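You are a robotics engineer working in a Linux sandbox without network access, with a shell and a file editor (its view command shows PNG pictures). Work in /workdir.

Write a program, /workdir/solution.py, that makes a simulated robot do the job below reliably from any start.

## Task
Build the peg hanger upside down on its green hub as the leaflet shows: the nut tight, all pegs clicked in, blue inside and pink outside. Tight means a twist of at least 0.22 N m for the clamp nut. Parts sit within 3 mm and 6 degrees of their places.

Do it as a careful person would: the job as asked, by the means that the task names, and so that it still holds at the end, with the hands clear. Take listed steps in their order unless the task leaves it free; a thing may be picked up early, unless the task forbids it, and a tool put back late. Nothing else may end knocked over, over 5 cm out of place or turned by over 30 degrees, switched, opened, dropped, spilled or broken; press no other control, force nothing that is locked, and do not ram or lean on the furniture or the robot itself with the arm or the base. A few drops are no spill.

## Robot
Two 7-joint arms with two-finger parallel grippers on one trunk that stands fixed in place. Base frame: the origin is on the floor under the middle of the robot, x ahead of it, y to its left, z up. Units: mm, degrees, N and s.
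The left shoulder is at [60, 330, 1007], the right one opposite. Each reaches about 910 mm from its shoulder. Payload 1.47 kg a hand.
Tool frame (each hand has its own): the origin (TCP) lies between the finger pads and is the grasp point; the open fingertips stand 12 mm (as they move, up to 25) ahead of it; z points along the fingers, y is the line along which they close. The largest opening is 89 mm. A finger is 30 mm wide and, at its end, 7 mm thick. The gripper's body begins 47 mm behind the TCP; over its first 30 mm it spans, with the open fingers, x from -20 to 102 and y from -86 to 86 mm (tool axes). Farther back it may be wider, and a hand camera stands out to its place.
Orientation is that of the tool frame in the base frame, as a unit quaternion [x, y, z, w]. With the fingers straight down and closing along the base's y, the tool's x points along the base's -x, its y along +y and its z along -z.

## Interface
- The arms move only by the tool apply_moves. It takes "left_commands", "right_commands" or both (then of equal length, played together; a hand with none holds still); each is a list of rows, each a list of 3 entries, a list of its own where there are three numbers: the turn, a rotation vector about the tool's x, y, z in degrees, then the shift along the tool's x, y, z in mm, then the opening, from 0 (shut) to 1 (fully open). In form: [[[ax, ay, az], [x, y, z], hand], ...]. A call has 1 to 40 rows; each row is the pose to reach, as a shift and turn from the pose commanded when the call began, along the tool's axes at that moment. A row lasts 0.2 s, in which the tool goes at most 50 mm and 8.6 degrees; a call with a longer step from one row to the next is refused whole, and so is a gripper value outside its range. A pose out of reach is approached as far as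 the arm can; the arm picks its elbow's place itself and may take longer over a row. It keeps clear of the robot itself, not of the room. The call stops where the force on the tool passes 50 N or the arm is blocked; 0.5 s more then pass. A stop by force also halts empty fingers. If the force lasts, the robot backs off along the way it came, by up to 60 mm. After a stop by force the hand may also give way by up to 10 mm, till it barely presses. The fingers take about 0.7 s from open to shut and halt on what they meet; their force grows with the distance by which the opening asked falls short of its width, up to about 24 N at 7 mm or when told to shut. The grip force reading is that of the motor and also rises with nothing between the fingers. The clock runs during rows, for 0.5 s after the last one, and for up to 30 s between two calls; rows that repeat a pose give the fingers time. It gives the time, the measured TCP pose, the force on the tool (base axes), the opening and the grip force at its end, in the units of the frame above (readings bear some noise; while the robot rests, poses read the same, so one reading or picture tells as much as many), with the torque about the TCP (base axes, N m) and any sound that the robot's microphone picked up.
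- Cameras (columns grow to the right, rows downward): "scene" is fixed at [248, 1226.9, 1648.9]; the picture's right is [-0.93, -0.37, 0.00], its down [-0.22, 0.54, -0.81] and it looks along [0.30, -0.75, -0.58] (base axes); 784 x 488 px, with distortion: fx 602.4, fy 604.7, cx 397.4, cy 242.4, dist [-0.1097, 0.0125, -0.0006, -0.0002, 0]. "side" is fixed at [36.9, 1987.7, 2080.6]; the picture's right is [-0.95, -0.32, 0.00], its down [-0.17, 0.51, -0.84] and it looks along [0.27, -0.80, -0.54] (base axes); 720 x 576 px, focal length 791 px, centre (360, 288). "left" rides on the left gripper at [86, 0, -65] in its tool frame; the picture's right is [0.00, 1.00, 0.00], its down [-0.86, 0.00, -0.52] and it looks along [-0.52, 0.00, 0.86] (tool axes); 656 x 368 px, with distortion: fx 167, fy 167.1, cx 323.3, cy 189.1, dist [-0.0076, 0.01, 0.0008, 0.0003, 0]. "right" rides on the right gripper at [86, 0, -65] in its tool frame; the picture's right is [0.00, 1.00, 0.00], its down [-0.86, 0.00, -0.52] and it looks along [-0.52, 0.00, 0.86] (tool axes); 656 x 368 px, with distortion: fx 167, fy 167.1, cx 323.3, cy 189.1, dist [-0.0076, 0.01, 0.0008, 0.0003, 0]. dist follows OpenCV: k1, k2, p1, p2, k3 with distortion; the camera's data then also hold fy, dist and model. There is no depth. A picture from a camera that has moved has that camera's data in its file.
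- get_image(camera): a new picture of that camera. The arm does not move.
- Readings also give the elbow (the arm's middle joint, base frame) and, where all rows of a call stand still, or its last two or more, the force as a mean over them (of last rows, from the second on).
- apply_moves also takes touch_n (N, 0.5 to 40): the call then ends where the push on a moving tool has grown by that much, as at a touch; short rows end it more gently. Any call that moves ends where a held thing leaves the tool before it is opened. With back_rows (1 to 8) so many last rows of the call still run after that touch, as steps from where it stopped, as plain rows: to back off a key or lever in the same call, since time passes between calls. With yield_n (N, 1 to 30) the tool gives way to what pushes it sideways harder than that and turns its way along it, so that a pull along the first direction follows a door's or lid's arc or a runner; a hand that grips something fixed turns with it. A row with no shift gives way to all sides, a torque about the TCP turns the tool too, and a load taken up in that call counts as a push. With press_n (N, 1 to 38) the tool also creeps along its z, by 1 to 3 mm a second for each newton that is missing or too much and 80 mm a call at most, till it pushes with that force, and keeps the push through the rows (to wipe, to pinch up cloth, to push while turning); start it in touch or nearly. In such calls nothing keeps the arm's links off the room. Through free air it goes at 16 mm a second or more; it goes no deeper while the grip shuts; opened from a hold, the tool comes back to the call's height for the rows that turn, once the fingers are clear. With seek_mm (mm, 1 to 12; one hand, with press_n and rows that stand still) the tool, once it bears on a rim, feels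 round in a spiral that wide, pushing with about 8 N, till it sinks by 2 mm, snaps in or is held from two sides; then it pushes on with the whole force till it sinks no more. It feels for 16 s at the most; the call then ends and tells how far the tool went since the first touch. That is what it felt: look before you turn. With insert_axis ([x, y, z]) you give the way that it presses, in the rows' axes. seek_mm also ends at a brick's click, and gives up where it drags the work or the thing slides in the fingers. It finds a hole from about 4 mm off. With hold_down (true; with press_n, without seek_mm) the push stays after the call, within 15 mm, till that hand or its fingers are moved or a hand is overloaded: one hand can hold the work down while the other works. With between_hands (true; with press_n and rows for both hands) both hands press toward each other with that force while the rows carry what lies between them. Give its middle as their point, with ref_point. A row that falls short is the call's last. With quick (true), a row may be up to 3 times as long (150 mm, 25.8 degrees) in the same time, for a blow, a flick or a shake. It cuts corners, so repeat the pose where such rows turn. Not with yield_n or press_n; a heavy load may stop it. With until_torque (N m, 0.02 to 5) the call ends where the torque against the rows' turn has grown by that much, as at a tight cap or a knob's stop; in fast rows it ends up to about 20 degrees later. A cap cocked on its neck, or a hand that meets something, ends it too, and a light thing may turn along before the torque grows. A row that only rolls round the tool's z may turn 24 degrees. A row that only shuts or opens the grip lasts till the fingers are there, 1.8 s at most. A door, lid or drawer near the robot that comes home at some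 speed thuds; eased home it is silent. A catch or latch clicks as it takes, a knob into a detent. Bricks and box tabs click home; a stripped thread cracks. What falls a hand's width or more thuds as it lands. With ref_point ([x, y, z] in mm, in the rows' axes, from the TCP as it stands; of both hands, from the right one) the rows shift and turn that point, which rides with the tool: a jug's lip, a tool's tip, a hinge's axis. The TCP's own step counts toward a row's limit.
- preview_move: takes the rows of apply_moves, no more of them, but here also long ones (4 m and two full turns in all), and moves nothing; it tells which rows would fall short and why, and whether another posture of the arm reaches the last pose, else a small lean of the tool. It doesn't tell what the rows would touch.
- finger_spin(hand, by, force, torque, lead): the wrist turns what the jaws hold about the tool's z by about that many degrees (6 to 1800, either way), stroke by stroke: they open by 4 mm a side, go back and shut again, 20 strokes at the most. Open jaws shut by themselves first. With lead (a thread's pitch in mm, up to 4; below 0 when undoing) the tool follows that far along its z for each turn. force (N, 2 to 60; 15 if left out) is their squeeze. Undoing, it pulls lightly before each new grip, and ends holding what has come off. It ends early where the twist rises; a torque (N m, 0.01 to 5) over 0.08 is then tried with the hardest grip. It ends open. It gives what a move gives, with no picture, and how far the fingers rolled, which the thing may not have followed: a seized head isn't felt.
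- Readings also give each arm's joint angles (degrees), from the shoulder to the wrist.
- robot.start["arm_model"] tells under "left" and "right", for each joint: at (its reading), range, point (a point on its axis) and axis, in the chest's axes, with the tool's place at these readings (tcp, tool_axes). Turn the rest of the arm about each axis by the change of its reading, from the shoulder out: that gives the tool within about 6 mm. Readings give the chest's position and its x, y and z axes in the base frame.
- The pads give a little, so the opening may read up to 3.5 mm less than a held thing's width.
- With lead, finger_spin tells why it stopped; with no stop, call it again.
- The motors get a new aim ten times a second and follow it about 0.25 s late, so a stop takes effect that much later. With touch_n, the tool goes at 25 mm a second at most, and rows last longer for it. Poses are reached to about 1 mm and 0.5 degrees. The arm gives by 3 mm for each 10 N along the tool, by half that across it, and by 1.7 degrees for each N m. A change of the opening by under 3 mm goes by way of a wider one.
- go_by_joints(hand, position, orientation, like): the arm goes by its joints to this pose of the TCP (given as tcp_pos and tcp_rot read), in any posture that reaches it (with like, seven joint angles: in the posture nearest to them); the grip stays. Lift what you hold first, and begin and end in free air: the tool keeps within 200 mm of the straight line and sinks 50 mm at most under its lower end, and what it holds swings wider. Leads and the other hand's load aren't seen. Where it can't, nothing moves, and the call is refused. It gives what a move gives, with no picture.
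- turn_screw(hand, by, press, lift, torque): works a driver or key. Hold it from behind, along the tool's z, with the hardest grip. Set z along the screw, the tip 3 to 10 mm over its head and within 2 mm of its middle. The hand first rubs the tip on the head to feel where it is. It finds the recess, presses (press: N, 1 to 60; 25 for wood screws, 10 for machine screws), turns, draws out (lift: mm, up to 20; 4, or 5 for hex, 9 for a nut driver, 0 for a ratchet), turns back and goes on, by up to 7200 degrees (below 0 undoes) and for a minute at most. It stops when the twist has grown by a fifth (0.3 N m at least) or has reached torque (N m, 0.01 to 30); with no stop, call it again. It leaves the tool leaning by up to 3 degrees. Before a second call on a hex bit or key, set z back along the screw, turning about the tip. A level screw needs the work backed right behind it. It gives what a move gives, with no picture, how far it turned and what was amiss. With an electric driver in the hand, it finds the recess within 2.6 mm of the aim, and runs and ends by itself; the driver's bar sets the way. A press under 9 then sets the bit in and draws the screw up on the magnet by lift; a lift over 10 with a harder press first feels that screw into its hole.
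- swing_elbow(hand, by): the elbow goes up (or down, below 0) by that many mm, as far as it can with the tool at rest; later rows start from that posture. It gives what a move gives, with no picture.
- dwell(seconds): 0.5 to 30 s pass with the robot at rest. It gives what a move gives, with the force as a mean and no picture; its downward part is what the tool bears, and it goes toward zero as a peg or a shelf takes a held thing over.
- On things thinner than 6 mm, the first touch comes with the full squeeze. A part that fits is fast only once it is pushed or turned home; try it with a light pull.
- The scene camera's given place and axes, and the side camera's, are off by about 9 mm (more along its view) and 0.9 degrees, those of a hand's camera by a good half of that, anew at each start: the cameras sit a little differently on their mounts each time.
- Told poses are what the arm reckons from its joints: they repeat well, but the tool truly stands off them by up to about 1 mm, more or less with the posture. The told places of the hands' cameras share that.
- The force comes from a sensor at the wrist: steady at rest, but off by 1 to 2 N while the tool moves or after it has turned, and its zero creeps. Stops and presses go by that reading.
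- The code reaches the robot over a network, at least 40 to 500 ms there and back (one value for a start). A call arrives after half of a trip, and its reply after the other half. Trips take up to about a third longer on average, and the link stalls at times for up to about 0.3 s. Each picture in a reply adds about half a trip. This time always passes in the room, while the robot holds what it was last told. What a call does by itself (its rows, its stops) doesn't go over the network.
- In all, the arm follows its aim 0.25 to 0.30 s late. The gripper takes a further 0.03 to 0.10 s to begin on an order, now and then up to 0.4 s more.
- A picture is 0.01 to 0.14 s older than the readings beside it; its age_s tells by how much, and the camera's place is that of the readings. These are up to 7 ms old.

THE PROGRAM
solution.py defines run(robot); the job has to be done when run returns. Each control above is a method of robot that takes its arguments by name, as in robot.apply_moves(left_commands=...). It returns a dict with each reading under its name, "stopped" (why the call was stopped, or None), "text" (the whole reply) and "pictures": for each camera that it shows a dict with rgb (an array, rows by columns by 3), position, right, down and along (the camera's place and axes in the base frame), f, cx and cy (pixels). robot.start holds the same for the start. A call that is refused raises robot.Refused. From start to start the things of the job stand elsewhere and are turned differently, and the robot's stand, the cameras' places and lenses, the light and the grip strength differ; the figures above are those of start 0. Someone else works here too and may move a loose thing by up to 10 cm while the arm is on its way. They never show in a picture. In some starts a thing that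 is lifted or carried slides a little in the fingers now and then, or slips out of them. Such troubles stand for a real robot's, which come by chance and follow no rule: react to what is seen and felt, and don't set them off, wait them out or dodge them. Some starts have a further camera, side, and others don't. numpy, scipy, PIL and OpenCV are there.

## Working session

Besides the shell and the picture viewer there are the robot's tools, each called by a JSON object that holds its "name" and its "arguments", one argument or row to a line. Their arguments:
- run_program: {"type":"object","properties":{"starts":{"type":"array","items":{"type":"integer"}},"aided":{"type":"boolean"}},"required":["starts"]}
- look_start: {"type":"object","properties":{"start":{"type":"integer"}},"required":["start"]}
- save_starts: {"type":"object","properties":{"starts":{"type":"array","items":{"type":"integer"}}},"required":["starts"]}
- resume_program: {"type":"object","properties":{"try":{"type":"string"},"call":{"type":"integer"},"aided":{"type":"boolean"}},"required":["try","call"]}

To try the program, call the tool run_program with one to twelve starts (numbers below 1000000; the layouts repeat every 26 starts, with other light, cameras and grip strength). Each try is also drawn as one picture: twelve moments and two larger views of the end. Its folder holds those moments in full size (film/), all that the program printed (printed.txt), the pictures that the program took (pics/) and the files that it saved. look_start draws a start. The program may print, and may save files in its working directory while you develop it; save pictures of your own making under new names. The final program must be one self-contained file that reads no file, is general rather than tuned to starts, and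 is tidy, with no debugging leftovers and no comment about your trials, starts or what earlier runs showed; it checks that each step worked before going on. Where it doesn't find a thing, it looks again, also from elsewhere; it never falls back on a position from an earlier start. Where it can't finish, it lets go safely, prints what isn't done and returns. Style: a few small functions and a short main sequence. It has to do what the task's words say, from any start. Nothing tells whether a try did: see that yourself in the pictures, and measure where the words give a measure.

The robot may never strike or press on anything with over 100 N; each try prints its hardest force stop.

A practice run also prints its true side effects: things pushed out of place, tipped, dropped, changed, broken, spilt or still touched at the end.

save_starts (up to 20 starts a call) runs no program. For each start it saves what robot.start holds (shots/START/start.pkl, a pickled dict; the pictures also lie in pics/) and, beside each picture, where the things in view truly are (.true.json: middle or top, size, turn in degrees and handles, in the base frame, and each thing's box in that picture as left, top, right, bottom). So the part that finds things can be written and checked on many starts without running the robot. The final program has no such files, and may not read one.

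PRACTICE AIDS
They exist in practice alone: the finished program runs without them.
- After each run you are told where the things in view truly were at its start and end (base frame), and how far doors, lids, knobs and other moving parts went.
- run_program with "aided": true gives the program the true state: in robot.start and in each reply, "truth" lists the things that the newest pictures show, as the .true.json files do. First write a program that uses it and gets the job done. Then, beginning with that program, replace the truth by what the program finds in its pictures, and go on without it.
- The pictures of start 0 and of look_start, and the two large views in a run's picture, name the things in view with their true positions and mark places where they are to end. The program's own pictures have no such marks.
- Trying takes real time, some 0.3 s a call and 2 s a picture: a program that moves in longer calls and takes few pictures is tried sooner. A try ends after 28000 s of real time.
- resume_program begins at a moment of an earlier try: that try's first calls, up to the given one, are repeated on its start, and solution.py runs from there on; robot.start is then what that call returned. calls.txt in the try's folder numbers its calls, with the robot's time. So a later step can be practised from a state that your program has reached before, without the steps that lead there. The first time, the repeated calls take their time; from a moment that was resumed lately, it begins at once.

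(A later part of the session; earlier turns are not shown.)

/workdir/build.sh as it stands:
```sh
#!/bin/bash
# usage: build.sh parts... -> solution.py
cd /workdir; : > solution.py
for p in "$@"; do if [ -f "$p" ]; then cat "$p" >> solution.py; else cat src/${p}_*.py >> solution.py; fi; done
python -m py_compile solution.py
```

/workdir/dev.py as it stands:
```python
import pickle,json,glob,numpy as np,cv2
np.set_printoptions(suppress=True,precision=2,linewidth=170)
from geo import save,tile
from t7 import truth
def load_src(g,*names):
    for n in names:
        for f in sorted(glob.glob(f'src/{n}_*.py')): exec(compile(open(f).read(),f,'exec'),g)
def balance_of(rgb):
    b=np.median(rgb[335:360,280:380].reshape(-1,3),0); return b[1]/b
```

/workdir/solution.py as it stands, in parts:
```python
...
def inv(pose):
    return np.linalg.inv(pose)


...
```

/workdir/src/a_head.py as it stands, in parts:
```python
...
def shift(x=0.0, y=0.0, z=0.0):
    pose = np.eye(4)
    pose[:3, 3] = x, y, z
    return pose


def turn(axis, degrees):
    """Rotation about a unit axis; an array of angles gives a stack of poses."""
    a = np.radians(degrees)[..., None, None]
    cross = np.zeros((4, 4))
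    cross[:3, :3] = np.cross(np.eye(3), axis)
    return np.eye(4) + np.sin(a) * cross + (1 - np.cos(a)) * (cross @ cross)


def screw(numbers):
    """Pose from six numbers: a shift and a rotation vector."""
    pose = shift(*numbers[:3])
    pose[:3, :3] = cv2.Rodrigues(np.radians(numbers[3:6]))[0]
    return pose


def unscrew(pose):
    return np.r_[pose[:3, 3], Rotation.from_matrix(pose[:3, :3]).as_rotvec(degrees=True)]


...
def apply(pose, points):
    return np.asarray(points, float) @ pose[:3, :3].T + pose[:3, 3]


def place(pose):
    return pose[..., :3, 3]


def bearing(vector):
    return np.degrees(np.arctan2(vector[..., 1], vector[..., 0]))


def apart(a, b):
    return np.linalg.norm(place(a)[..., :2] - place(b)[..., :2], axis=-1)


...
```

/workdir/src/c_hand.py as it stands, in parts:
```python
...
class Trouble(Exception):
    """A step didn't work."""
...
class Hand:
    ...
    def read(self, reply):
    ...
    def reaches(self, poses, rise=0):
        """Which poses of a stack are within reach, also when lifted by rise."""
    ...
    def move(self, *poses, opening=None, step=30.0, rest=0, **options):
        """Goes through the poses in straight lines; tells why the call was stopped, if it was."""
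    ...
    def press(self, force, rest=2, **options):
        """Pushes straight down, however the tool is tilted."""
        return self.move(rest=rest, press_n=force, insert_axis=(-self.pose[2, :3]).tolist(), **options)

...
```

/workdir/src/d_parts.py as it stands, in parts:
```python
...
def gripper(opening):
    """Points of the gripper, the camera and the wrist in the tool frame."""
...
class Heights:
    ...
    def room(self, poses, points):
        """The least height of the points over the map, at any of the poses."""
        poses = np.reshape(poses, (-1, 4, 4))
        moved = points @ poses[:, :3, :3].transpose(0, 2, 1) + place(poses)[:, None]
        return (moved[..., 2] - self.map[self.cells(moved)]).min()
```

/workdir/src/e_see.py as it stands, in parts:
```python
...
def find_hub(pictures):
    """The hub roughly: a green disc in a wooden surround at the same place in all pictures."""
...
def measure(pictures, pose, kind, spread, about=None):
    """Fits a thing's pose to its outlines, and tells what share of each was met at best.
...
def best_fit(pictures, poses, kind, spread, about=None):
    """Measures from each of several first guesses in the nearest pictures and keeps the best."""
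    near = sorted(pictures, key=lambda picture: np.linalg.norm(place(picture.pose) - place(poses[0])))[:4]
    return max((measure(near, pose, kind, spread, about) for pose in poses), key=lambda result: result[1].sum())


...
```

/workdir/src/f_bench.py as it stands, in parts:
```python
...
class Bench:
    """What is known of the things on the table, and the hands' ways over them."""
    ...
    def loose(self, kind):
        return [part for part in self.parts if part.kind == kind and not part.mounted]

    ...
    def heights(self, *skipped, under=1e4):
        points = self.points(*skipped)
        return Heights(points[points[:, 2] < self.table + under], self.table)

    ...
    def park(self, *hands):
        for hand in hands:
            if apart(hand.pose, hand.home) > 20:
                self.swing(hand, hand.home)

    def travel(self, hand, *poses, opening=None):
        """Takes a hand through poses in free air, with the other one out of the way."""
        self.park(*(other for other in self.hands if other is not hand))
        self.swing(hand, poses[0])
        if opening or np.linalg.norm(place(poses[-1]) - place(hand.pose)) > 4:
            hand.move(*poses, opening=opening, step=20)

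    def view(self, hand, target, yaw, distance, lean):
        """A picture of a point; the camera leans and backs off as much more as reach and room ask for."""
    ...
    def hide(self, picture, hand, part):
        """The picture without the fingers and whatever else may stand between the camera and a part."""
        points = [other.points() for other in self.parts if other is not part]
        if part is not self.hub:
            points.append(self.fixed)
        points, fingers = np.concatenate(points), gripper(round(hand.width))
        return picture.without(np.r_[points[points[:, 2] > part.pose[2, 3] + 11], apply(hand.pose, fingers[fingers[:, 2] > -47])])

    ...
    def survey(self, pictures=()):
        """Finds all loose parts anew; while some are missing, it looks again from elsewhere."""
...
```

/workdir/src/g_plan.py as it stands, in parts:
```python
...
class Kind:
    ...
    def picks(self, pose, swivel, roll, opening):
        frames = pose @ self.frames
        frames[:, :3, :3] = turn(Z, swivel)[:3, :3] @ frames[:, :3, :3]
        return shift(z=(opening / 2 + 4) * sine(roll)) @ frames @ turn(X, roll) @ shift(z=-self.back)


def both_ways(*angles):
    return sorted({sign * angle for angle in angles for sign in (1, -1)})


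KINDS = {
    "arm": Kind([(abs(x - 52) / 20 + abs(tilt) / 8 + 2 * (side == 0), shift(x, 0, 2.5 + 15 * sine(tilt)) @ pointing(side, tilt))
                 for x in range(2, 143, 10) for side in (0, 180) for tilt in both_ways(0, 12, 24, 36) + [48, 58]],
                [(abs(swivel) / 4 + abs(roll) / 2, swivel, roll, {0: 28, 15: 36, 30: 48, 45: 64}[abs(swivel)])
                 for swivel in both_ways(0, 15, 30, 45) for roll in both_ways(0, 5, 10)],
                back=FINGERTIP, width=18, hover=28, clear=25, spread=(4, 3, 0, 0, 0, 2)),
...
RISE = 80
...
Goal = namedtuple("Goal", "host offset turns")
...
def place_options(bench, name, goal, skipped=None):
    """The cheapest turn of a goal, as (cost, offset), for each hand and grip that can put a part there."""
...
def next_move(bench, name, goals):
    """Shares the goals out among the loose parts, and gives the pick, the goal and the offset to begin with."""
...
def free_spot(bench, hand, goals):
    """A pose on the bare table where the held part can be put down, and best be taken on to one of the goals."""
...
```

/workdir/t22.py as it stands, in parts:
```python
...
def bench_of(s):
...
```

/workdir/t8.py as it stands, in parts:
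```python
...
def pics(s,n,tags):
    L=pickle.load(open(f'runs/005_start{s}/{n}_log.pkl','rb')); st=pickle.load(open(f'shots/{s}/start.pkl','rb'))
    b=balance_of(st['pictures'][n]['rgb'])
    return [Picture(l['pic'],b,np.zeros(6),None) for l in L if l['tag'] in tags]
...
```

```bash
cd /workdir && cat > t23.py <<'E'
from t22 import *
import collections
b=bench_of(11); part=min(b.loose('arm'),key=lambda p:apart(p.pose@shift(66.5),b.hub.pose))
k=KINDS['arm']; tops=b.heights(part); floor=b.heights(part,under=45); h=b.hands[0]
P=k.picks(part.pose,0,10,28)
for i in np.flatnonzero(h.reaches(P,80)):
  if tops.room(P[i],gripper(28))>1:
   for L in (15,28):
    pick,grip,body=P[i],k.grips[i],gripper(28); C=collections.Counter(); first=None
    shape, lifted, tip = SHAPES[part.kind][::3], shift(z=L) @ pick, shift(*apply(pick, FINGERTIP * Z))
    for way, yaw in EXITS:
        out = shift(*way) @ tip @ turn(Z, yaw) @ inv(tip) @ lifted
        if tops.room(out @ inv(grip), shape) > 0:
            line = np.array([lifted @ screw(step) for step in np.linspace(0, unscrew(inv(lifted) @ out), 14)])
            r=(floor.room(line @ inv(grip), shape) > 0, tops.room(line, body) > 1.5,hand_ok:=h.reaches(line, RISE - 15).all()); C[''.join('01'[int(x)] for x in r)]+=1
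            if all(r) and first is None: first=(way.round(),yaw)
    print(k.frames[i][0,3],L,dict(C),first,floor.room(lifted@inv(grip),shape))
E
python t23.py
```

```text
102.0 15 {'011': 41, '001': 12, '000': 9, '010': 10} None -24.832535392903083
102.0 28 {'011': 42, '001': 12, '000': 9, '010': 9} None -11.832535392903083
112.0 15 {'011': 44, '001': 13, '000': 6, '010': 11} None -24.832535392903083
112.0 28 {'011': 45, '001': 13, '000': 6, '010': 10} None -11.832535392903083
122.0 15 {'011': 54, '001': 9, '000': 3, '010': 13} None -24.832535392903083
122.0 28 {'011': 55, '001': 9, '000': 3, '010': 12} None -11.832535392903083
132.0 15 {'011': 62, '000': 2, '010': 10, '001': 9} None -24.832535392903083
132.0 28 {'011': 63, '000': 2, '010': 9, '001': 9} None -11.832535392903083
112.0 15 {'011': 50, '001': 14, '000': 8, '010': 8} None -25.010419553030488
112.0 28 {'011': 50, '001': 14, '000': 8, '010': 8} None -12.010419553030488
122.0 15 {'011': 56, '001': 11, '000': 6, '010': 10} None -25.04131577073349
122.0 28 {'011': 57, '001': 11, '000': 5, '010': 10} None -12.04131577073349
132.0 15 {'011': 67, '000': 4, '010': 10, '001': 7} None -25.084332812304524
132.0 28 {'011': 68, '000': 4, '001': 7, '010': 9} None -12.084332812304524
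142.0 15 {'011': 62, '001': 18, '000': 6, '010': 6} None -25.115229030007413
142.0 28 {'011': 63, '001': 18, '000': 6, '010': 5} None -12.115229030007413
142.0 15 {'011': 62, '010': 8, '001': 16, '000': 7} None -25.285080302760093
142.0 28 {'011': 62, '010': 8, '001': 16, '000': 7} None -12.285080302760093
```

```bash
cd /workdir && sed -i 's/floor.room(line @ inv(grip), shape) > 0/floor.room(line[3:] @ inv(grip), shape) > 0/' src/g_plan.py && cat > src/h_steps.py <<'E'


# ---------------------------------------------------------------- steps

TIGHT, PITCH = 0.3, 1.25


def close_in(bench, hand, part, pick, opening):
    """Brings the hand over a pick and takes a last look; gives the shift by which the part stands off."""
    kind = KINDS[part.kind]
    bench.travel(hand, shift(z=RISE) @ pick, shift(z=kind.hover) @ pick, opening=opening)
    seen, met = measure([bench.hide(hand.picture(), hand, part)], part.pose, part.kind, kind.spread)
    note("last look", part.kind, unscrew(inv(part.pose) @ seen), met, part=seen, kind=part.kind)
    if met[0] < 0.2:
        raise Trouble(f"the {part.kind} part isn't where it was")
    error, part.pose = seen @ inv(part.pose), seen
    return error


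def grasp(hand, part, pick, grip):
    if hand.move(shift(z=KINDS[part.kind].hover - 8) @ pick, pick, step=4, touch_n=5):
        raise Trouble("the fingers met something on their way down")
    hand.move(opening=0)
    if abs(hand.width - KINDS[part.kind].width) > 3.5:
        hand.move(opening=hand.width + KINDS[part.kind].opening / 2)
        raise Trouble(f"the fingers didn't get hold of the {part.kind} part")
    hand.held, hand.grip = part, grip @ screw(unscrew(inv(pick) @ hand.pose) * [1, 0, 1, 0, 1, 0])


def take(bench, pick):
    route = close_in(bench, pick.hand, pick.part, pick.route[0], pick.opening) @ pick.route
    grasp(pick.hand, pick.part, route[0], pick.grip)
    if pick.hand.move(*route[1:], step=10):
        raise Trouble("the part caught on something")


def let_go(hand):
    kind, hand.held = KINDS[hand.held.kind], None
    hand.move(opening=kind.opening)
    hand.move(shift(z=kind.clear) @ hand.pose, step=15)


def check_grip(bench, hand, picture):
    """Measures anew how the held part sits between the pads."""
    part, pads = hand.held, hand.pose @ shift(z=15)
    if part.kind == "arm":
        guesses = np.array([part.pose @ shift(way) for way in (0, -6, 6, -12, 12)])
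        seen, met = best_fit([bench.hide(picture, hand, part)], guesses, part.kind, (3, 0, 1, 0, 1, 0), pads)
        note("in hand", unscrew(inv(pads) @ seen @ inv(part.pose) @ pads), met, part=seen, kind="arm")
        hand.grip, part.pose = inv(seen) @ hand.pose, seen


def aim(bench, hand, goal, offset):
    """Brings the held part just over its goal and measures both; gives the tool's pose that would seat it."""
    kind, tool = KINDS[hand.held.kind], goal.host.pose @ offset @ hand.grip
    bench.travel(hand, shift(z=kind.clear) @ tool, shift(z=min(kind.clear, 20)) @ tool)
    picture = hand.picture()
    check_grip(bench, hand, picture)
    spread = (0.7, 0.7, 0, 0, 0, 0.3 * (goal.host.kind == "arm"))
    host, met = measure([bench.hide(picture, hand, goal.host)], goal.host.pose, goal.host.kind, spread)
    note("host", unscrew(inv(goal.host.pose) @ host), met)
    return host @ offset @ hand.grip


def over(hand, tool):
    return hand.pose[2, 3] - tool[2, 3]


def seat_arm(hand, tool):
    hand.move(shift(z=14) @ tool, shift(z=-1) @ tool, step=2, touch_n=2)
    if over(hand, tool) > 2.5:
        hand.press(3, seek_mm=3)
    if over(hand, tool) > 2.5:
        return False
    hand.move(tool, step=1)
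    return True


def seat_nut(hand, tool):
    """Sets the nut on the stud and screws it down till it is tight."""
    hand.move(shift(z=14) @ tool, tool, step=2, touch_n=3)
    nut, hand.held = hand.held, None
    for _ in range(6):
        hand.read(hand.robot.finger_spin(hand=hand.name, by=720, force=20, torque=TIGHT, lead=PITCH))
        if "rose to the torque" in hand.text:
            break
    hand.held, nut.pose = nut, tool @ inv(hand.grip)
    return "rose to the torque" in hand.text


def seat_peg(hand, tool):
    """Pushes the peg into its socket till it clicks."""
    hand.move(shift(z=11) @ tool, shift(z=-4) @ tool, step=1, touch_n=5)
    if "snap" not in hand.text and over(hand, tool) > 4:
        hand.press(4, seek_mm=3)
    for force in (7, 12):
        if "snap" not in hand.text and over(hand, tool) < 4:
            hand.press(force, rest=5)
    return "snap" in hand.text


SEAT = {"arm": seat_arm, "nut": seat_nut, "blue": seat_peg, "pink": seat_peg}


def set_aside(bench, hand, goals):
    """Puts the held part down on the table, where it can be taken with a better grip."""
    spot = free_spot(bench, hand, goals)
    if spot is None:
        raise Trouble("there is no room to put the part down")
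    bench.travel(hand, shift(z=RISE) @ spot @ hand.grip, shift(z=20) @ spot @ hand.grip)
    check_grip(bench, hand, hand.picture())
    hand.move(shift(z=10) @ spot @ hand.grip, shift(z=-6) @ spot @ hand.grip, step=2, touch_n=3)
    hand.held.pose = spot
    let_go(hand)


def deliver(bench, hand, goal, offset):
    """Seats the held part at its goal, lets go and looks whether it sits there."""
    part = hand.held
    for _ in range(3):
        if SEAT[part.kind](hand, aim(bench, hand, goal, offset)):
            break
        hand.move(shift(z=20) @ hand.pose, step=10)
    else:
        return False
    part.pose, part.mounted = goal.host.pose @ offset, True
    let_go(hand)
    seen, met = measure([bench.hide(hand.picture(), hand, part)], part.pose, part.kind, (1, 1, 2, 0, 0, 2 * (part.kind == "arm")))
    note("left", unscrew(inv(part.pose) @ seen), met, part=seen, kind=part.kind)
    return True


def mount(bench, name, goals):
    """Fills all the goals with loose parts of one kind."""
    for _ in range(len(goals) + 10):
        try:
            pick, goal, offset = next_move(bench, name, goals)
            note("PLAN", name, pick=pick, goal=None if offset is None else goal.host.pose @ offset)
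            take(bench, pick)
            if offset is not None and deliver(bench, pick.hand, goal, offset):
                goals = [other for other in goals if other is not goal]
            else:
                set_aside(bench, pick.hand, goals)
        except Trouble as trouble:
            print(f"Looking again: {trouble}.")
            note("TROUBLE", trouble)
            if any(hand.held for hand in bench.hands):
                raise
            bench.survey()
            note("survey", parts=bench.parts)
        if not goals:
            return
    raise Trouble(f"{len(goals)} {name} part(s) couldn't be fitted")


def measure_arms(bench, arms):
    """Measures the arms on the hub from above."""
    hand = min(bench.hands, key=lambda hand: apart(hand.pose, bench.hub.pose))
    pictures = [bench.view(hand, place(bench.hub.pose), yaw, 170, 0) for yaw in (-80, 0, 80)]
    for arm in arms:
        clear = [bench.hide(picture, hand, arm) for picture in pictures]
        seen, met = best_fit(clear, arm.pose @ turn(Z, [-2.5, 0, 2.5]), "arm", (0.5, 0.5, 0, 0, 0, 2))
        note("arm", unscrew(inv(arm.pose) @ seen), met, part=seen, kind="arm")
        arm.pose = seen


def straighten(bench, arm, goal):
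    """Turns an arm that the nut has dragged aside back onto its spoke."""
    kind, straight = KINDS["arm"], goal.host.pose @ goal.offset
    for _ in range(3):
        if abs(bearing((inv(straight) @ arm.pose)[:3, 0])) < 0.7:
            return
        hand, i = min(place_options(bench, "arm", goal, arm), key=lambda key: kind.costs[key[1]] - kind.frames[key[1], 0, 3] / 12)
        close_in(bench, hand, arm, arm.pose @ kind.grips[i], kind.opening)
        grasp(hand, arm, arm.pose @ kind.grips[i], kind.grips[i])
        hand.move(straight @ kind.grips[i], step=1)
        let_go(hand)
        arm.pose, met = measure([bench.hide(hand.picture(), hand, arm)], straight, "arm", (0.3, 0.3, 0, 0, 0, 2))
        note("straightened", unscrew(inv(straight) @ arm.pose), met, part=arm.pose, kind="arm")


def build(bench):
    bench.survey(bench.find_hub())
    note("survey", unscrew(bench.hub.pose), [hand.mount for hand in bench.hands], parts=bench.parts)
    pins = [Goal(bench.hub, spoke @ shift(PIN_RADIUS), [(0, 0)]) for spoke in SPOKES]
    mount(bench, "arm", pins)
    mount(bench, "nut", [Goal(bench.hub, shift(z=ARM_TOP), [(abs(yaw) / 90, yaw) for yaw in range(-180, 180, 15)])])
    arms = [part for part in bench.parts if part.kind == "arm" and part.mounted]
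    measure_arms(bench, arms)
    for pin in pins:
        straighten(bench, min(arms, key=lambda arm: apart(arm.pose, pin.host.pose @ pin.offset)), pin)
    turns = [(abs(yaw) / 3, yaw + side) for yaw in both_ways(0, 20, 45, 70) for side in (0, 180)]
    for colour, along in SOCKETS.items():
        mount(bench, colour, [Goal(arm, shift(along, 0, BOSS_TOP - STEM + 0.5), turns) for arm in arms])


def run(robot):
    bench = Bench(robot)
    try:
        build(bench)
        print("The peg hanger is built.")
    except (Trouble, robot.Refused) as trouble:
        print(f"The hanger isn't finished: {trouble}.")
    bench.park(*bench.hands)
E
cat > tmp/spy.py <<'E'

import pickle, time as _time, traceback
np.set_printoptions(suppress=True, precision=1, linewidth=200)
class Spy:
    """dev only: logs every call"""
    KNOWN = ('t:', 'left_', 'right_', 'chest', 'left joints', 'right joints')
    def __init__(s, robot):
        s.robot, s.start, s.n, s.out, s.pics, s.Refused = robot, robot.start, 0, open('trace.txt', 'w'), [], robot.Refused
        s.clock = _time.process_time(); s.truth = None; s.states = []; s.last = robot.start
    def note(s, *a): print('   #', *a, file=s.out, flush=True)
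    def __getattr__(s, name):
        def call(**k):
            cpu = _time.process_time() - s.clock
            hand = k.get('hand') or k.get('camera') or ('left' if 'left_commands' in k else 'right')
            rows = k.get(hand + '_commands')
            opts = {a: np.round(b, 2).tolist() for a, b in k.items() if a not in ('hand', 'camera', 'orientation', 'like', 'insert_axis', 'position') and 'commands' not in a}
            try: r = getattr(s.robot, name)(**k)
            except Exception as e:
                print('REFUSED', name, hand, k.get('position'), opts, e, file=s.out, flush=True); raise
            s.n += 1
            if name == 'get_image':
                s.truth = r.get('truth')
                s.pics.append(dict(n=s.n, hand=hand, pic=r['pictures'][hand], truth=r.get('truth'), state=_state()))
                print(s.n, 'pic', hand, len(s.pics) - 1, f'cpu {cpu:.1f}' if cpu > 1 else '', file=s.out, flush=True)
            else:
                extra = [l.split('; the commanded')[0].replace('the force on the tool changed by as much as was asked', 'TOUCH')[:200] for l in r['text'].split('\n') if not l.startswith(s.KNOWN)]
                print(s.n, r.get('t'), name[:5], hand[0], f'{len(rows)}r' if rows else '', opts or '', r.get(hand + '_tcp_pos'), 'F', r.get(hand + '_ft_force'), 'w', r.get(hand + '_grip_width'), extra or '', f'cpu {cpu:.1f}' if cpu > 1 else '', file=s.out, flush=True)
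            s.clock = _time.process_time()
            return r
        return call
BENCH = []
_init = Bench.__init__
def _init2(s, robot): _init(s, robot); BENCH.append(s)
Bench.__init__ = _init2
def _state():
    if not BENCH: return None
    b = BENCH[0]
    return dict(hub=b.hub and b.hub.pose, table=b.table, parts=[(p.kind, p.pose.copy(), p.mounted) for p in b.parts],
                hands=[dict(pose=h.pose, width=h.width, mount=h.mount, balance=h.balance, grip=h.grip, held=b.parts.index(h.held) if h.held in b.parts else None) for h in b.hands])
def _err(pose, kind):
    if not SPY.truth: return ''
    name, c = {'arm': ('hanger arm', (66.5, 0, 7)), 'nut': ('clamp nut', (0, 0, 11))}.get(kind, ('swivel peg', (0, 0, 40.3)))
    c = apply(pose, c); th = [t for t in SPY.truth if t['name'] == name]
    if not th: return 'no truth'
    t = min(th, key=lambda t: np.linalg.norm(c - t['centre']))
    return f"ERR {c - t['centre']} yaw {(bearing(pose[:3, 0]) - t.get('yaw', 0) + 180) % 360 - 180:.1f} tilt {t.get('tilt')}"
def note(*a, part=None, kind=None, pick=None, goal=None, parts=None):
    a = [np.round(x, 2).tolist() if isinstance(x, np.ndarray) else x for x in a]
    if part is not None: a.append(_err(part, kind))
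    if pick is not None:
        k = KINDS[pick.part.kind]; g = pick.grip; f = g @ shift(z=k.back)
        a += [pick.hand.name, 'at', place(pick.part.pose), 'grip', place(f), 'tilt', round(np.degrees(np.arcsin(g[0, 2]))), 'side', int(g[0, 0] < 0) * 180, 'slant', unscrew(pick.route[0] @ inv(pick.part.pose @ g))[3:], 'exit', place(pick.route[2]) - place(pick.route[1]), 'goal', None if goal is None else np.r_[place(goal), bearing(goal[:3, 0])]]
    if parts is not None: a += ['\n     ' + '; '.join(f"{p.kind} {np.r_[place(p.pose)[:2], bearing(p.pose[:3, 0])].round().astype(int).tolist()}" for p in parts if not p.mounted)]
    SPY.note(*a)
_run = run
def run(robot):
    global SPY
    SPY = Spy(robot)
    try: _run(SPY)
    except Exception: SPY.note(traceback.format_exc()); raise
    finally:
        if BENCH: pickle.dump(dict(fixed=BENCH[0].fixed.astype(np.float32), tall=getattr(BENCH[0], 'tall', None), outline=BENCH[0].outline), open('fixed.pkl', 'wb'))
        pickle.dump(SPY.pics, open('pics.pkl', 'wb'))
E
./build.sh a b c d e f g h tmp/spy.py; export OMP_NUM_THREADS=1; timeout 550 python t22.py 11; df -h /workdir | tail -1; du -sh runs
```

```text
11 [692.   0.] | l102r10x119 l52t12 l52 l52t36w-30 l52t24 | r6 | r54t32 r54t32 r54 r54 r54 | r72t48 r72t48 r54t8 r54 r54 21s
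/dev/vda        252G  2.0G   80G   3% /
443M	runs
```

{"name": "run_program", "arguments": {
  "starts": [0],
  "aided": true
}}

```text
start 0: the program ran to its end; ended at 1777 s after 593 calls; force stops 0; side effects: none; picture: runs/015_start0/film.png
truly, at the start (base frame, mm): hanger arm middle [537.0, 418.0, 727.0], turned 44.0 degrees; hanger arm middle [597.0, 323.0, 727.0], turned 175.0 degrees; hanger arm middle [500.0, 210.0, 727.0], turned 75.0 degrees; hanger arm middle [718.0, 401.0, 727.0], turned 175.0 degrees; hanger arm middle [779.0, 285.0, 727.0], turned 51.0 degrees; swivel peg middle [532.0, -185.0, 767.0], turned 0.0 degrees; swivel peg middle [580.0, -185.0, 767.0], turned 0.0 degrees; swivel peg middle [628.0, -245.0, 767.0], turned 0.0 degrees; swivel peg middle [676.0, -185.0, 767.0], turned 0.0 degrees; swivel peg middle [532.0, -245.0, 767.0], turned 0.0 degrees; swivel peg middle [724.0, -245.0, 767.0], turned 0.0 degrees; swivel peg middle [628.0, -185.0, 767.0], turned 0.0 degrees; swivel peg middle [724.0, -185.0, 767.0], turned 0.0 degrees; swivel peg middle [676.0, -245.0, 767.0], turned 0.0 degrees; swivel peg middle [580.0, -245.0, 767.0], turned 0.0 degrees; clamp nut middle [588.0, -83.0, 731.0], turned 47.0 degrees
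truly, at the end (base frame, mm): hanger arm middle [672.0, 11.0, 801.0], turned -72.0 degrees; hanger arm middle [568.0, 155.0, 801.0], turned 144.0 degrees; hanger arm middle [567.0, 46.0, 801.0], turned -145.0 degrees; hanger arm middle [736.0, 100.0, 801.0], turned 1.0 degrees; hanger arm middle [672.0, 188.0, 801.0], turned 72.0 degrees; swivel peg middle [532.0, -185.0, 767.0], turned 0.0 degrees; swivel peg middle [580.0, -185.0, 767.0], turned 0.0 degrees; swivel peg middle [628.0, -245.0, 767.0], turned 0.0 degrees; swivel peg middle [676.0, -185.0, 767.0], turned 0.0 degrees; swivel peg middle [532.0, -245.0, 767.0], turned 0.0 degrees; swivel peg middle [724.0, -245.0, 767.0], turned 0.0 degrees; swivel peg middle [628.0, -185.0, 767.0], turned 0.0 degrees; swivel peg middle [724.0, -185.0, 767.0], turned 0.0 degrees; swivel peg middle [676.0, -245.0, 767.0], turned 0.0 degrees; swivel peg middle [580.0, -245.0, 767.0], turned 0.0 degrees; clamp nut middle [643.0, 100.0, 817.0], turned 30.0 degrees
Looking again: a part slipped out of the fingers.
Looking again: the blue part isn't where it was.
Looking again: the blue part isn't where it was.
Looking again: the blue part isn't where it was.
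Looking again: the blue part isn't where it was.
Looking again: the blue part isn't where it was.
Looking again: the blue part isn't where it was.
Looking again: the blue part isn't where it was.
Looking again: the blue part isn't where it was.
Looking again: the blue part isn't where it was.
Looking again: the blue part isn't where it was.
Looking again: the blue part isn't where it was.
Looking again: the blue part isn't where it was.
Looking again: the blue part isn't where it was.
Looking again: the blue part isn't where it was.
Looking again: the blue part isn't where it was.
The hanger isn't finished: 5 blue part(s) couldn't be fitted.
```

```bash
cd /workdir; grep -n "#" runs/015_start0/trace.txt | cut -c1-260 | head -90
```

```text
68:   # survey [642.27, 99.88, 794.07, 0.0, 0.0, 0.07] [array([ 7.5,  2.8, -6.7,  0.3,  0.5, -0.4]), array([-3.3,  1. , -1.2, -0.1,  0.1,  0.2])] 
70:   # PLAN arm left at [482.4 145.4 720.6] grip [102.    0.    2.5] tilt 0 side 180 slant [0. 0. 0.] exit [-17.3  10.    0. ] goal [ 620.    83.7  794.1 -143.9]
75:   # last look arm [-0.28, 0.48, 0.0, 0.0, 0.0, -0.46] [0.78, 0.78, 0.0, 1.0] ERR [-1.3 -0.4  0.6] yaw 0.3 tilt 0
83:   # in hand [2.61, -0.0, -2.42, 0.0, 1.19, -0.0] [0.26, 0.07, 0.81, 0.94] ERR [1.1 1.2 3.7] yaw 0.0 tilt 0
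84:   # host [0.4, 0.75, 0.0, 0.0, 0.0, 0.0] [0.2, 0.0, 0.0, 0.11, 0.0, 0.66]
92:   # in hand [-2.06, 0.0, 1.96, -0.0, -0.65, -0.0] [0.44, 0.52, 0.69, 1.0] ERR [-0.3 -0.5  1.6] yaw -0.3 tilt 1
93:   # host [0.5, 0.38, 0.0, 0.0, 0.0, 0.0] [0.09, 0.0, 0.0, 0.09, 0.0, 0.61]
99:   # left [-0.88, -0.62, 0.7, 0.0, 0.0, -0.05] [0.83, 0.7, 1.0, 1.0] ERR [-0.4  0.6  0.8] yaw 0.0 tilt 0
100:   # PLAN arm left at [662.3 317.5 720.6] grip [52.   0.   2.5] tilt 0 side 180 slant [0. 0. 0.] exit [0. 0. 0.] goal [620.  116.  794.1 144.1]
105:   # last look arm [-1.21, 0.8, 0.0, 0.0, 0.0, -0.17] [0.96, 0.88, 1.0, 1.0] ERR [ 0.2 -0.8  0.6] yaw 0.2 tilt 0
113:   # in hand [0.42, 0.0, -1.43, -0.0, 0.47, -0.0] [0.28, 0.69, 0.94, 0.88] ERR [ 0.3 -1.2  2.2] yaw 0.1 tilt 0
114:   # host [0.18, -0.51, 0.0, 0.0, 0.0, 0.0] [0.62, 0.0, 0.7, 0.0, 0.01, 0.0]
121:   # left [-0.21, 0.67, 1.01, 0.0, 0.0, 0.18] [0.87, 1.0, 1.0, 1.0] ERR [-0.2  0.2  1.1] yaw 0.2 tilt 0
122:   # PLAN arm left at [736.5 233.5 720.6] grip [52.   0.   2.5] tilt 0 side 180 slant [0. 0. 0.] exit [0. 0. 0.] goal [650.7 126.  794.1  72.1]
127:   # last look arm [-0.95, -1.0, 0.0, 0.0, 0.0, 0.93] [0.74, 1.0, 1.0, 1.0] ERR [-0.7 -1.   0.6] yaw 0.2 tilt 0
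135:   # in hand [-0.58, 0.0, 0.37, 0.0, -0.5, -0.0] [0.3, 0.69, 0.81, 0.81] ERR [0.2 0.2 0.4] yaw 0.3 tilt 0
136:   # host [-0.45, -0.52, 0.0, 0.0, 0.0, 0.0] [0.53, 0.64, 0.0, 0.0, 0.0, 0.0]
142:   # left [-1.06, 0.76, 0.95, 0.0, 0.0, -0.11] [0.91, 0.94, 1.0, 1.0] ERR [-0.7 -0.5  1. ] yaw -0.0 tilt 0
143:   # PLAN arm left at [783.8 395.4 720.6] grip [52.   0.   2.5] tilt 0 side 180 slant [0. 0. 0.] exit [0. 0. 0.] goal [669.8  99.9 794.1   0.1]
148:   # last look arm [-0.35, 0.67, 0.0, 0.0, 0.0, -0.15] [0.82, 0.75, 1.0, 1.0] ERR [-0.2 -0.4  0.6] yaw -0.1 tilt 0
156:   # in hand [-0.02, 0.0, 0.41, -0.0, -0.73, 0.0] [0.34, 0.56, 0.56, 0.81] ERR [-0.3 -1.4  0.2] yaw -0.3 tilt 0
157:   # host [-0.64, -0.4, 0.0, 0.0, 0.0, 0.0] [0.37, 0.0, 0.27, 0.0, 0.0, 0.68]
163:   # left [-0.9, 0.43, 0.99, 0.0, 0.0, 0.2] [0.74, 1.0, 1.0, 0.88] ERR [-1.6 -0.4  1.1] yaw 0.3 tilt 0
164:   # PLAN arm left at [488.8 371.4 720.6] grip [52.   0.   2.5] tilt 0 side 180 slant [-0.  0. -0.] exit [0. 0. 0.] goal [650.8  73.7 794.1 -71.9]
169:   # last look arm [-0.13, -0.02, 0.0, 0.0, 0.0, -0.04] [0.81, 1.0, 1.0, 0.94] ERR [-0.9 -0.1  0.6] yaw 0.5 tilt 0
175:   # TROUBLE a part slipped out of the fingers
199:   # survey 
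201:   # PLAN arm left at [533.8 332.7 720.6] grip [52.   0.   2.5] tilt 0 side 180 slant [ 0. -0. -0.] exit [0. 0. 0.] goal [650.8  73.7 794.1 -71.9]
206:   # last look arm [-0.37, 0.11, 0.0, 0.0, 0.0, -0.07] [0.8, 1.0, 1.0, 1.0] ERR [-1.1 -0.1  0.6] yaw -0.4 tilt 0
214:   # in hand [1.8, -0.0, -0.11, 0.0, 1.3, 0.0] [0.43, 1.0, 0.88, 0.81] ERR [-1.6  1.3  1.1] yaw -0.0 tilt 1
215:   # host [-0.79, 0.76, 0.0, 0.0, 0.0, 0.0] [0.38, 0.39, 0.0, 0.0, 0.37, 0.0]
221:   # left [-0.37, -0.46, 0.9, 0.0, 0.0, 0.24] [0.87, 1.0, 1.0, 1.0] ERR [-0.9  0.8  1. ] yaw 0.3 tilt 0
222:   # PLAN nut left at [587.4 -83.5 720.6] grip [0.  0.  6.5] tilt 0 side 0 slant [0. 0. 0.] exit [0. 0. 0.] goal [642.3  99.9 806.1   0.1]
227:   # last look nut [-0.34, 0.66, 0.0, 0.0, 0.0, 0.0] [0.81, 0.88] ERR [-0.9  0.2  0.6] yaw -47.0 tilt 0
235:   # host [0.46, -0.24, 0.0, 0.0, 0.0, 0.0] [0.22, 0.01, 0.06, 0.0, 0.0, 0.19]
244:   # left [-0.04, -0.25, 0.67, 0.0, 0.0, 0.0] [0.34, 0.44] ERR [-0.8 -0.4  0.7] yaw -31.9 tilt 0
256:   # arm [-0.03, -0.19, 0.0, 0.0, 0.0, 2.63] [0.81, 0.0, 1.0, 1.0] ERR [ 0.2 -0.2  0.1] yaw -0.3 tilt 0
257:   # arm [-0.52, -0.04, 0.0, 0.0, 0.0, 2.54] [0.81, 0.0, 1.0, 1.0] ERR [-0.7  0.6  0.1] yaw 0.6 tilt 0
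258:   # arm [0.2, 0.69, 0.0, 0.0, 0.0, 2.83] [0.81, 0.0, 1.0, 1.0] ERR [-1.3 -0.1  0.1] yaw -0.1 tilt 0
259:   # arm [0.35, 0.77, 0.0, 0.0, 0.0, 1.37] [0.76, 0.0, 1.0, 1.0] ERR [-1.6 -0.6  0.1] yaw 0.4 tilt 0
260:   # arm [0.49, 0.46, 0.0, 0.0, 0.0, 2.12] [0.5, 0.0, 0.81, 1.0] ERR [ 0.3 -1.   0.1] yaw 0.2 tilt 0
264:   # last look arm [-1.63, -0.1, 0.0, 0.0, 0.0, -0.04] [0.78, 0.0, 1.0, 1.0] ERR [-1.5 -0.4  0.1] yaw -0.3 tilt 0
271:   # straightened [-0.67, -0.32, 0.0, 0.0, 0.0, 0.62] [0.73, 0.0, 0.81, 1.0] ERR [-0.4  0.4  0.1] yaw -0.3 tilt 0
276:   # last look arm [-0.64, -0.73, 0.0, 0.0, 0.0, -1.95] [0.74, 0.0, 0.81, 1.0] ERR [-1.  -0.8  0.1] yaw -0.3 tilt 0
283:   # straightened [-0.95, -0.87, 0.0, 0.0, 0.0, 0.24] [0.73, 0.0, 0.88, 1.0] ERR [-0.5 -0.8  0.1] yaw 0.3 tilt 0
288:   # last look arm [-0.51, -1.62, 0.0, 0.0, 0.0, -1.8] [0.72, 0.0, 0.81, 1.0] ERR [-0.8 -0.3  0.1] yaw 0.1 tilt 0
295:   # straightened [-0.52, -1.21, 0.0, 0.0, 0.0, 0.26] [0.7, 0.0, 0.75, 1.0] ERR [-0.9  0.5  0.1] yaw 0.3 tilt 0
300:   # last look arm [-1.44, -2.11, 0.0, 0.0, 0.0, -1.8] [0.73, 0.0, 1.0, 1.0] ERR [-1.   0.7  0.1] yaw -0.4 tilt 0
307:   # straightened [-0.63, -0.1, 0.0, 0.0, 0.0, 0.01] [0.73, 0.0, 0.75, 1.0] ERR [-1.3 -0.   0.1] yaw 0.1 tilt 0
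313:   # last look arm [-0.51, -0.16, 0.0, 0.0, 0.0, -1.07] [0.72, 0.0, 1.0, 1.0] ERR [-0.2  0.   0.1] yaw 0.1 tilt 0
320:   # straightened [-0.06, -0.25, 0.0, 0.0, 0.0, 0.04] [0.73, 0.0, 1.0, 1.0] ERR [-0.8 -0.5  0.1] yaw 0.1 tilt 0
321:   # PLAN blue left at [ 531.3 -185.2  727.6] grip [ 0.  0. 54.] tilt 8 side 0 slant [-0.  0.  0.] exit [-100.    0.    0.] goal [742.1 100.5 799.6   0.7]
327:   # last look blue [0.0, 0.0, 0.0, 0.0, 0.0, 0.0] [0.0] ERR [-0.7 -0.2  0.9] yaw 1.1 tilt 0
328:   # TROUBLE the blue part isn't where it was
347:   # survey 
349:   # PLAN blue right at [ 531.5 -245.3  727.6] grip [ 0.  0. 54.] tilt 0 side 0 slant [ 0. -0.  0.] exit [-100.    0.    0.] goal [561.8 159.3 799.6 144.3]
353:   # last look blue [0.0, 0.0, 0.0, 0.0, 0.0, 0.0] [0.0] ERR [-0.5 -0.3  0.9] yaw -2.7 tilt 0
354:   # TROUBLE the blue part isn't where it was
373:   # survey 
375:   # PLAN blue left at [488.9 815.  727.6] grip [ 0.  0. 54.] tilt -8 side 0 slant [ 0. -0.  0.] exit [0. 0. 0.] goal [ 742.1  100.5  799.6 -179.3]
379:   # last look blue [0.0, -0.0, 0.0, 0.0, 0.0, -0.0] [0.0] ERR [ -43.1 1000.     0.9] yaw 121.6 tilt 0
380:   # TROUBLE the blue part isn't where it was
399:   # survey 
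401:   # PLAN blue right at [ 531.5 -245.1  727.6] grip [ 0.  0. 54.] tilt 0 side 0 slant [ 0.  0. -0.] exit [-100.    0.    0.] goal [561.8 159.3 799.6 144.3]
405:   # last look blue [0.0, 0.0, 0.0, 0.0, 0.0, -0.0] [0.0] ERR [-0.5 -0.1  0.9] yaw -2.9 tilt 0
406:   # TROUBLE the blue part isn't where it was
425:   # survey 
427:   # PLAN blue left at [ 531.4 -245.1  727.6] grip [ 0.  0. 54.] tilt 16 side 0 slant [ 0. -0.  0.] exit [-99.6  -2.8   0. ] goal [742.1 100.5 799.6   0.7]
432:   # last look blue [0.0, 0.0, 0.0, 0.0, 0.0, 0.0] [0.0] ERR [-0.6 -0.1  0.9] yaw -3.9 tilt 0
433:   # TROUBLE the blue part isn't where it was
452:   # survey 
454:   # PLAN blue right at [ 531.7 -245.   727.6] grip [ 0.  0. 54.] tilt 0 side 0 slant [ 0. -0.  0.] exit [-100.    0.    0.] goal [561.8 159.3 799.6 144.3]
458:   # last look blue [0.0, -0.0, 0.0, 0.0, 0.0, -0.0] [0.0] ERR [-0.3 -0.   0.9] yaw -2.7 tilt 0
459:   # TROUBLE the blue part isn't where it was
478:   # survey 
480:   # PLAN blue right at [ 531.4 -245.   727.6] grip [ 0.  0. 54.] tilt 0 side 0 slant [-0.  0. -0.] exit [-100.    0.    0.] goal [561.8 159.3 799.6 144.3]
485:   # last look blue [0.0, 0.0, 0.0, 0.0, 0.0, 0.0] [0.0] ERR [-0.6 -0.   0.9] yaw -2.0 tilt 0
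486:   # TROUBLE the blue part isn't where it was
505:   # survey 
507:   # PLAN blue right at [ 531.3 -245.2  727.6] grip [ 0.  0. 54.] tilt 0 side 0 slant [ 0. -0. -0.] exit [-100.    0.    0.] goal [561.8 159.3 799.6 144.3]
512:   # last look blue [-0.0, 0.0, 0.0, 0.0, 0.0, -0.0] [0.0] ERR [-0.7 -0.2  0.9] yaw -1.4 tilt 0
513:   # TROUBLE the blue part isn't where it was
532:   # survey 
534:   # PLAN blue right at [ 531.3 -245.1  727.6] grip [ 0.  0. 54.] tilt 0 side 0 slant [ 0.  0. -0.] exit [-100.    0.    0.] goal [561.8 159.3 799.6 144.3]
539:   # last look blue [-0.0, 0.0, 0.0, 0.0, 0.0, -0.0] [0.0] ERR [-0.7 -0.1  0.9] yaw -1.3 tilt 0
540:   # TROUBLE the blue part isn't where it was
559:   # survey 
561:   # PLAN blue right at [ 531.3 -245.2  727.6] grip [ 0.  0. 54.] tilt 0 side 0 slant [0. 0. 0.] exit [-100.    0.    0.] goal [561.8 159.3 799.6 144.3]
566:   # last look blue [0.0, 0.0, 0.0, 0.0, 0.0, 0.0] [0.0] ERR [-0.7 -0.2  0.9] yaw -2.8 tilt 0
567:   # TROUBLE the blue part isn't where it was
```

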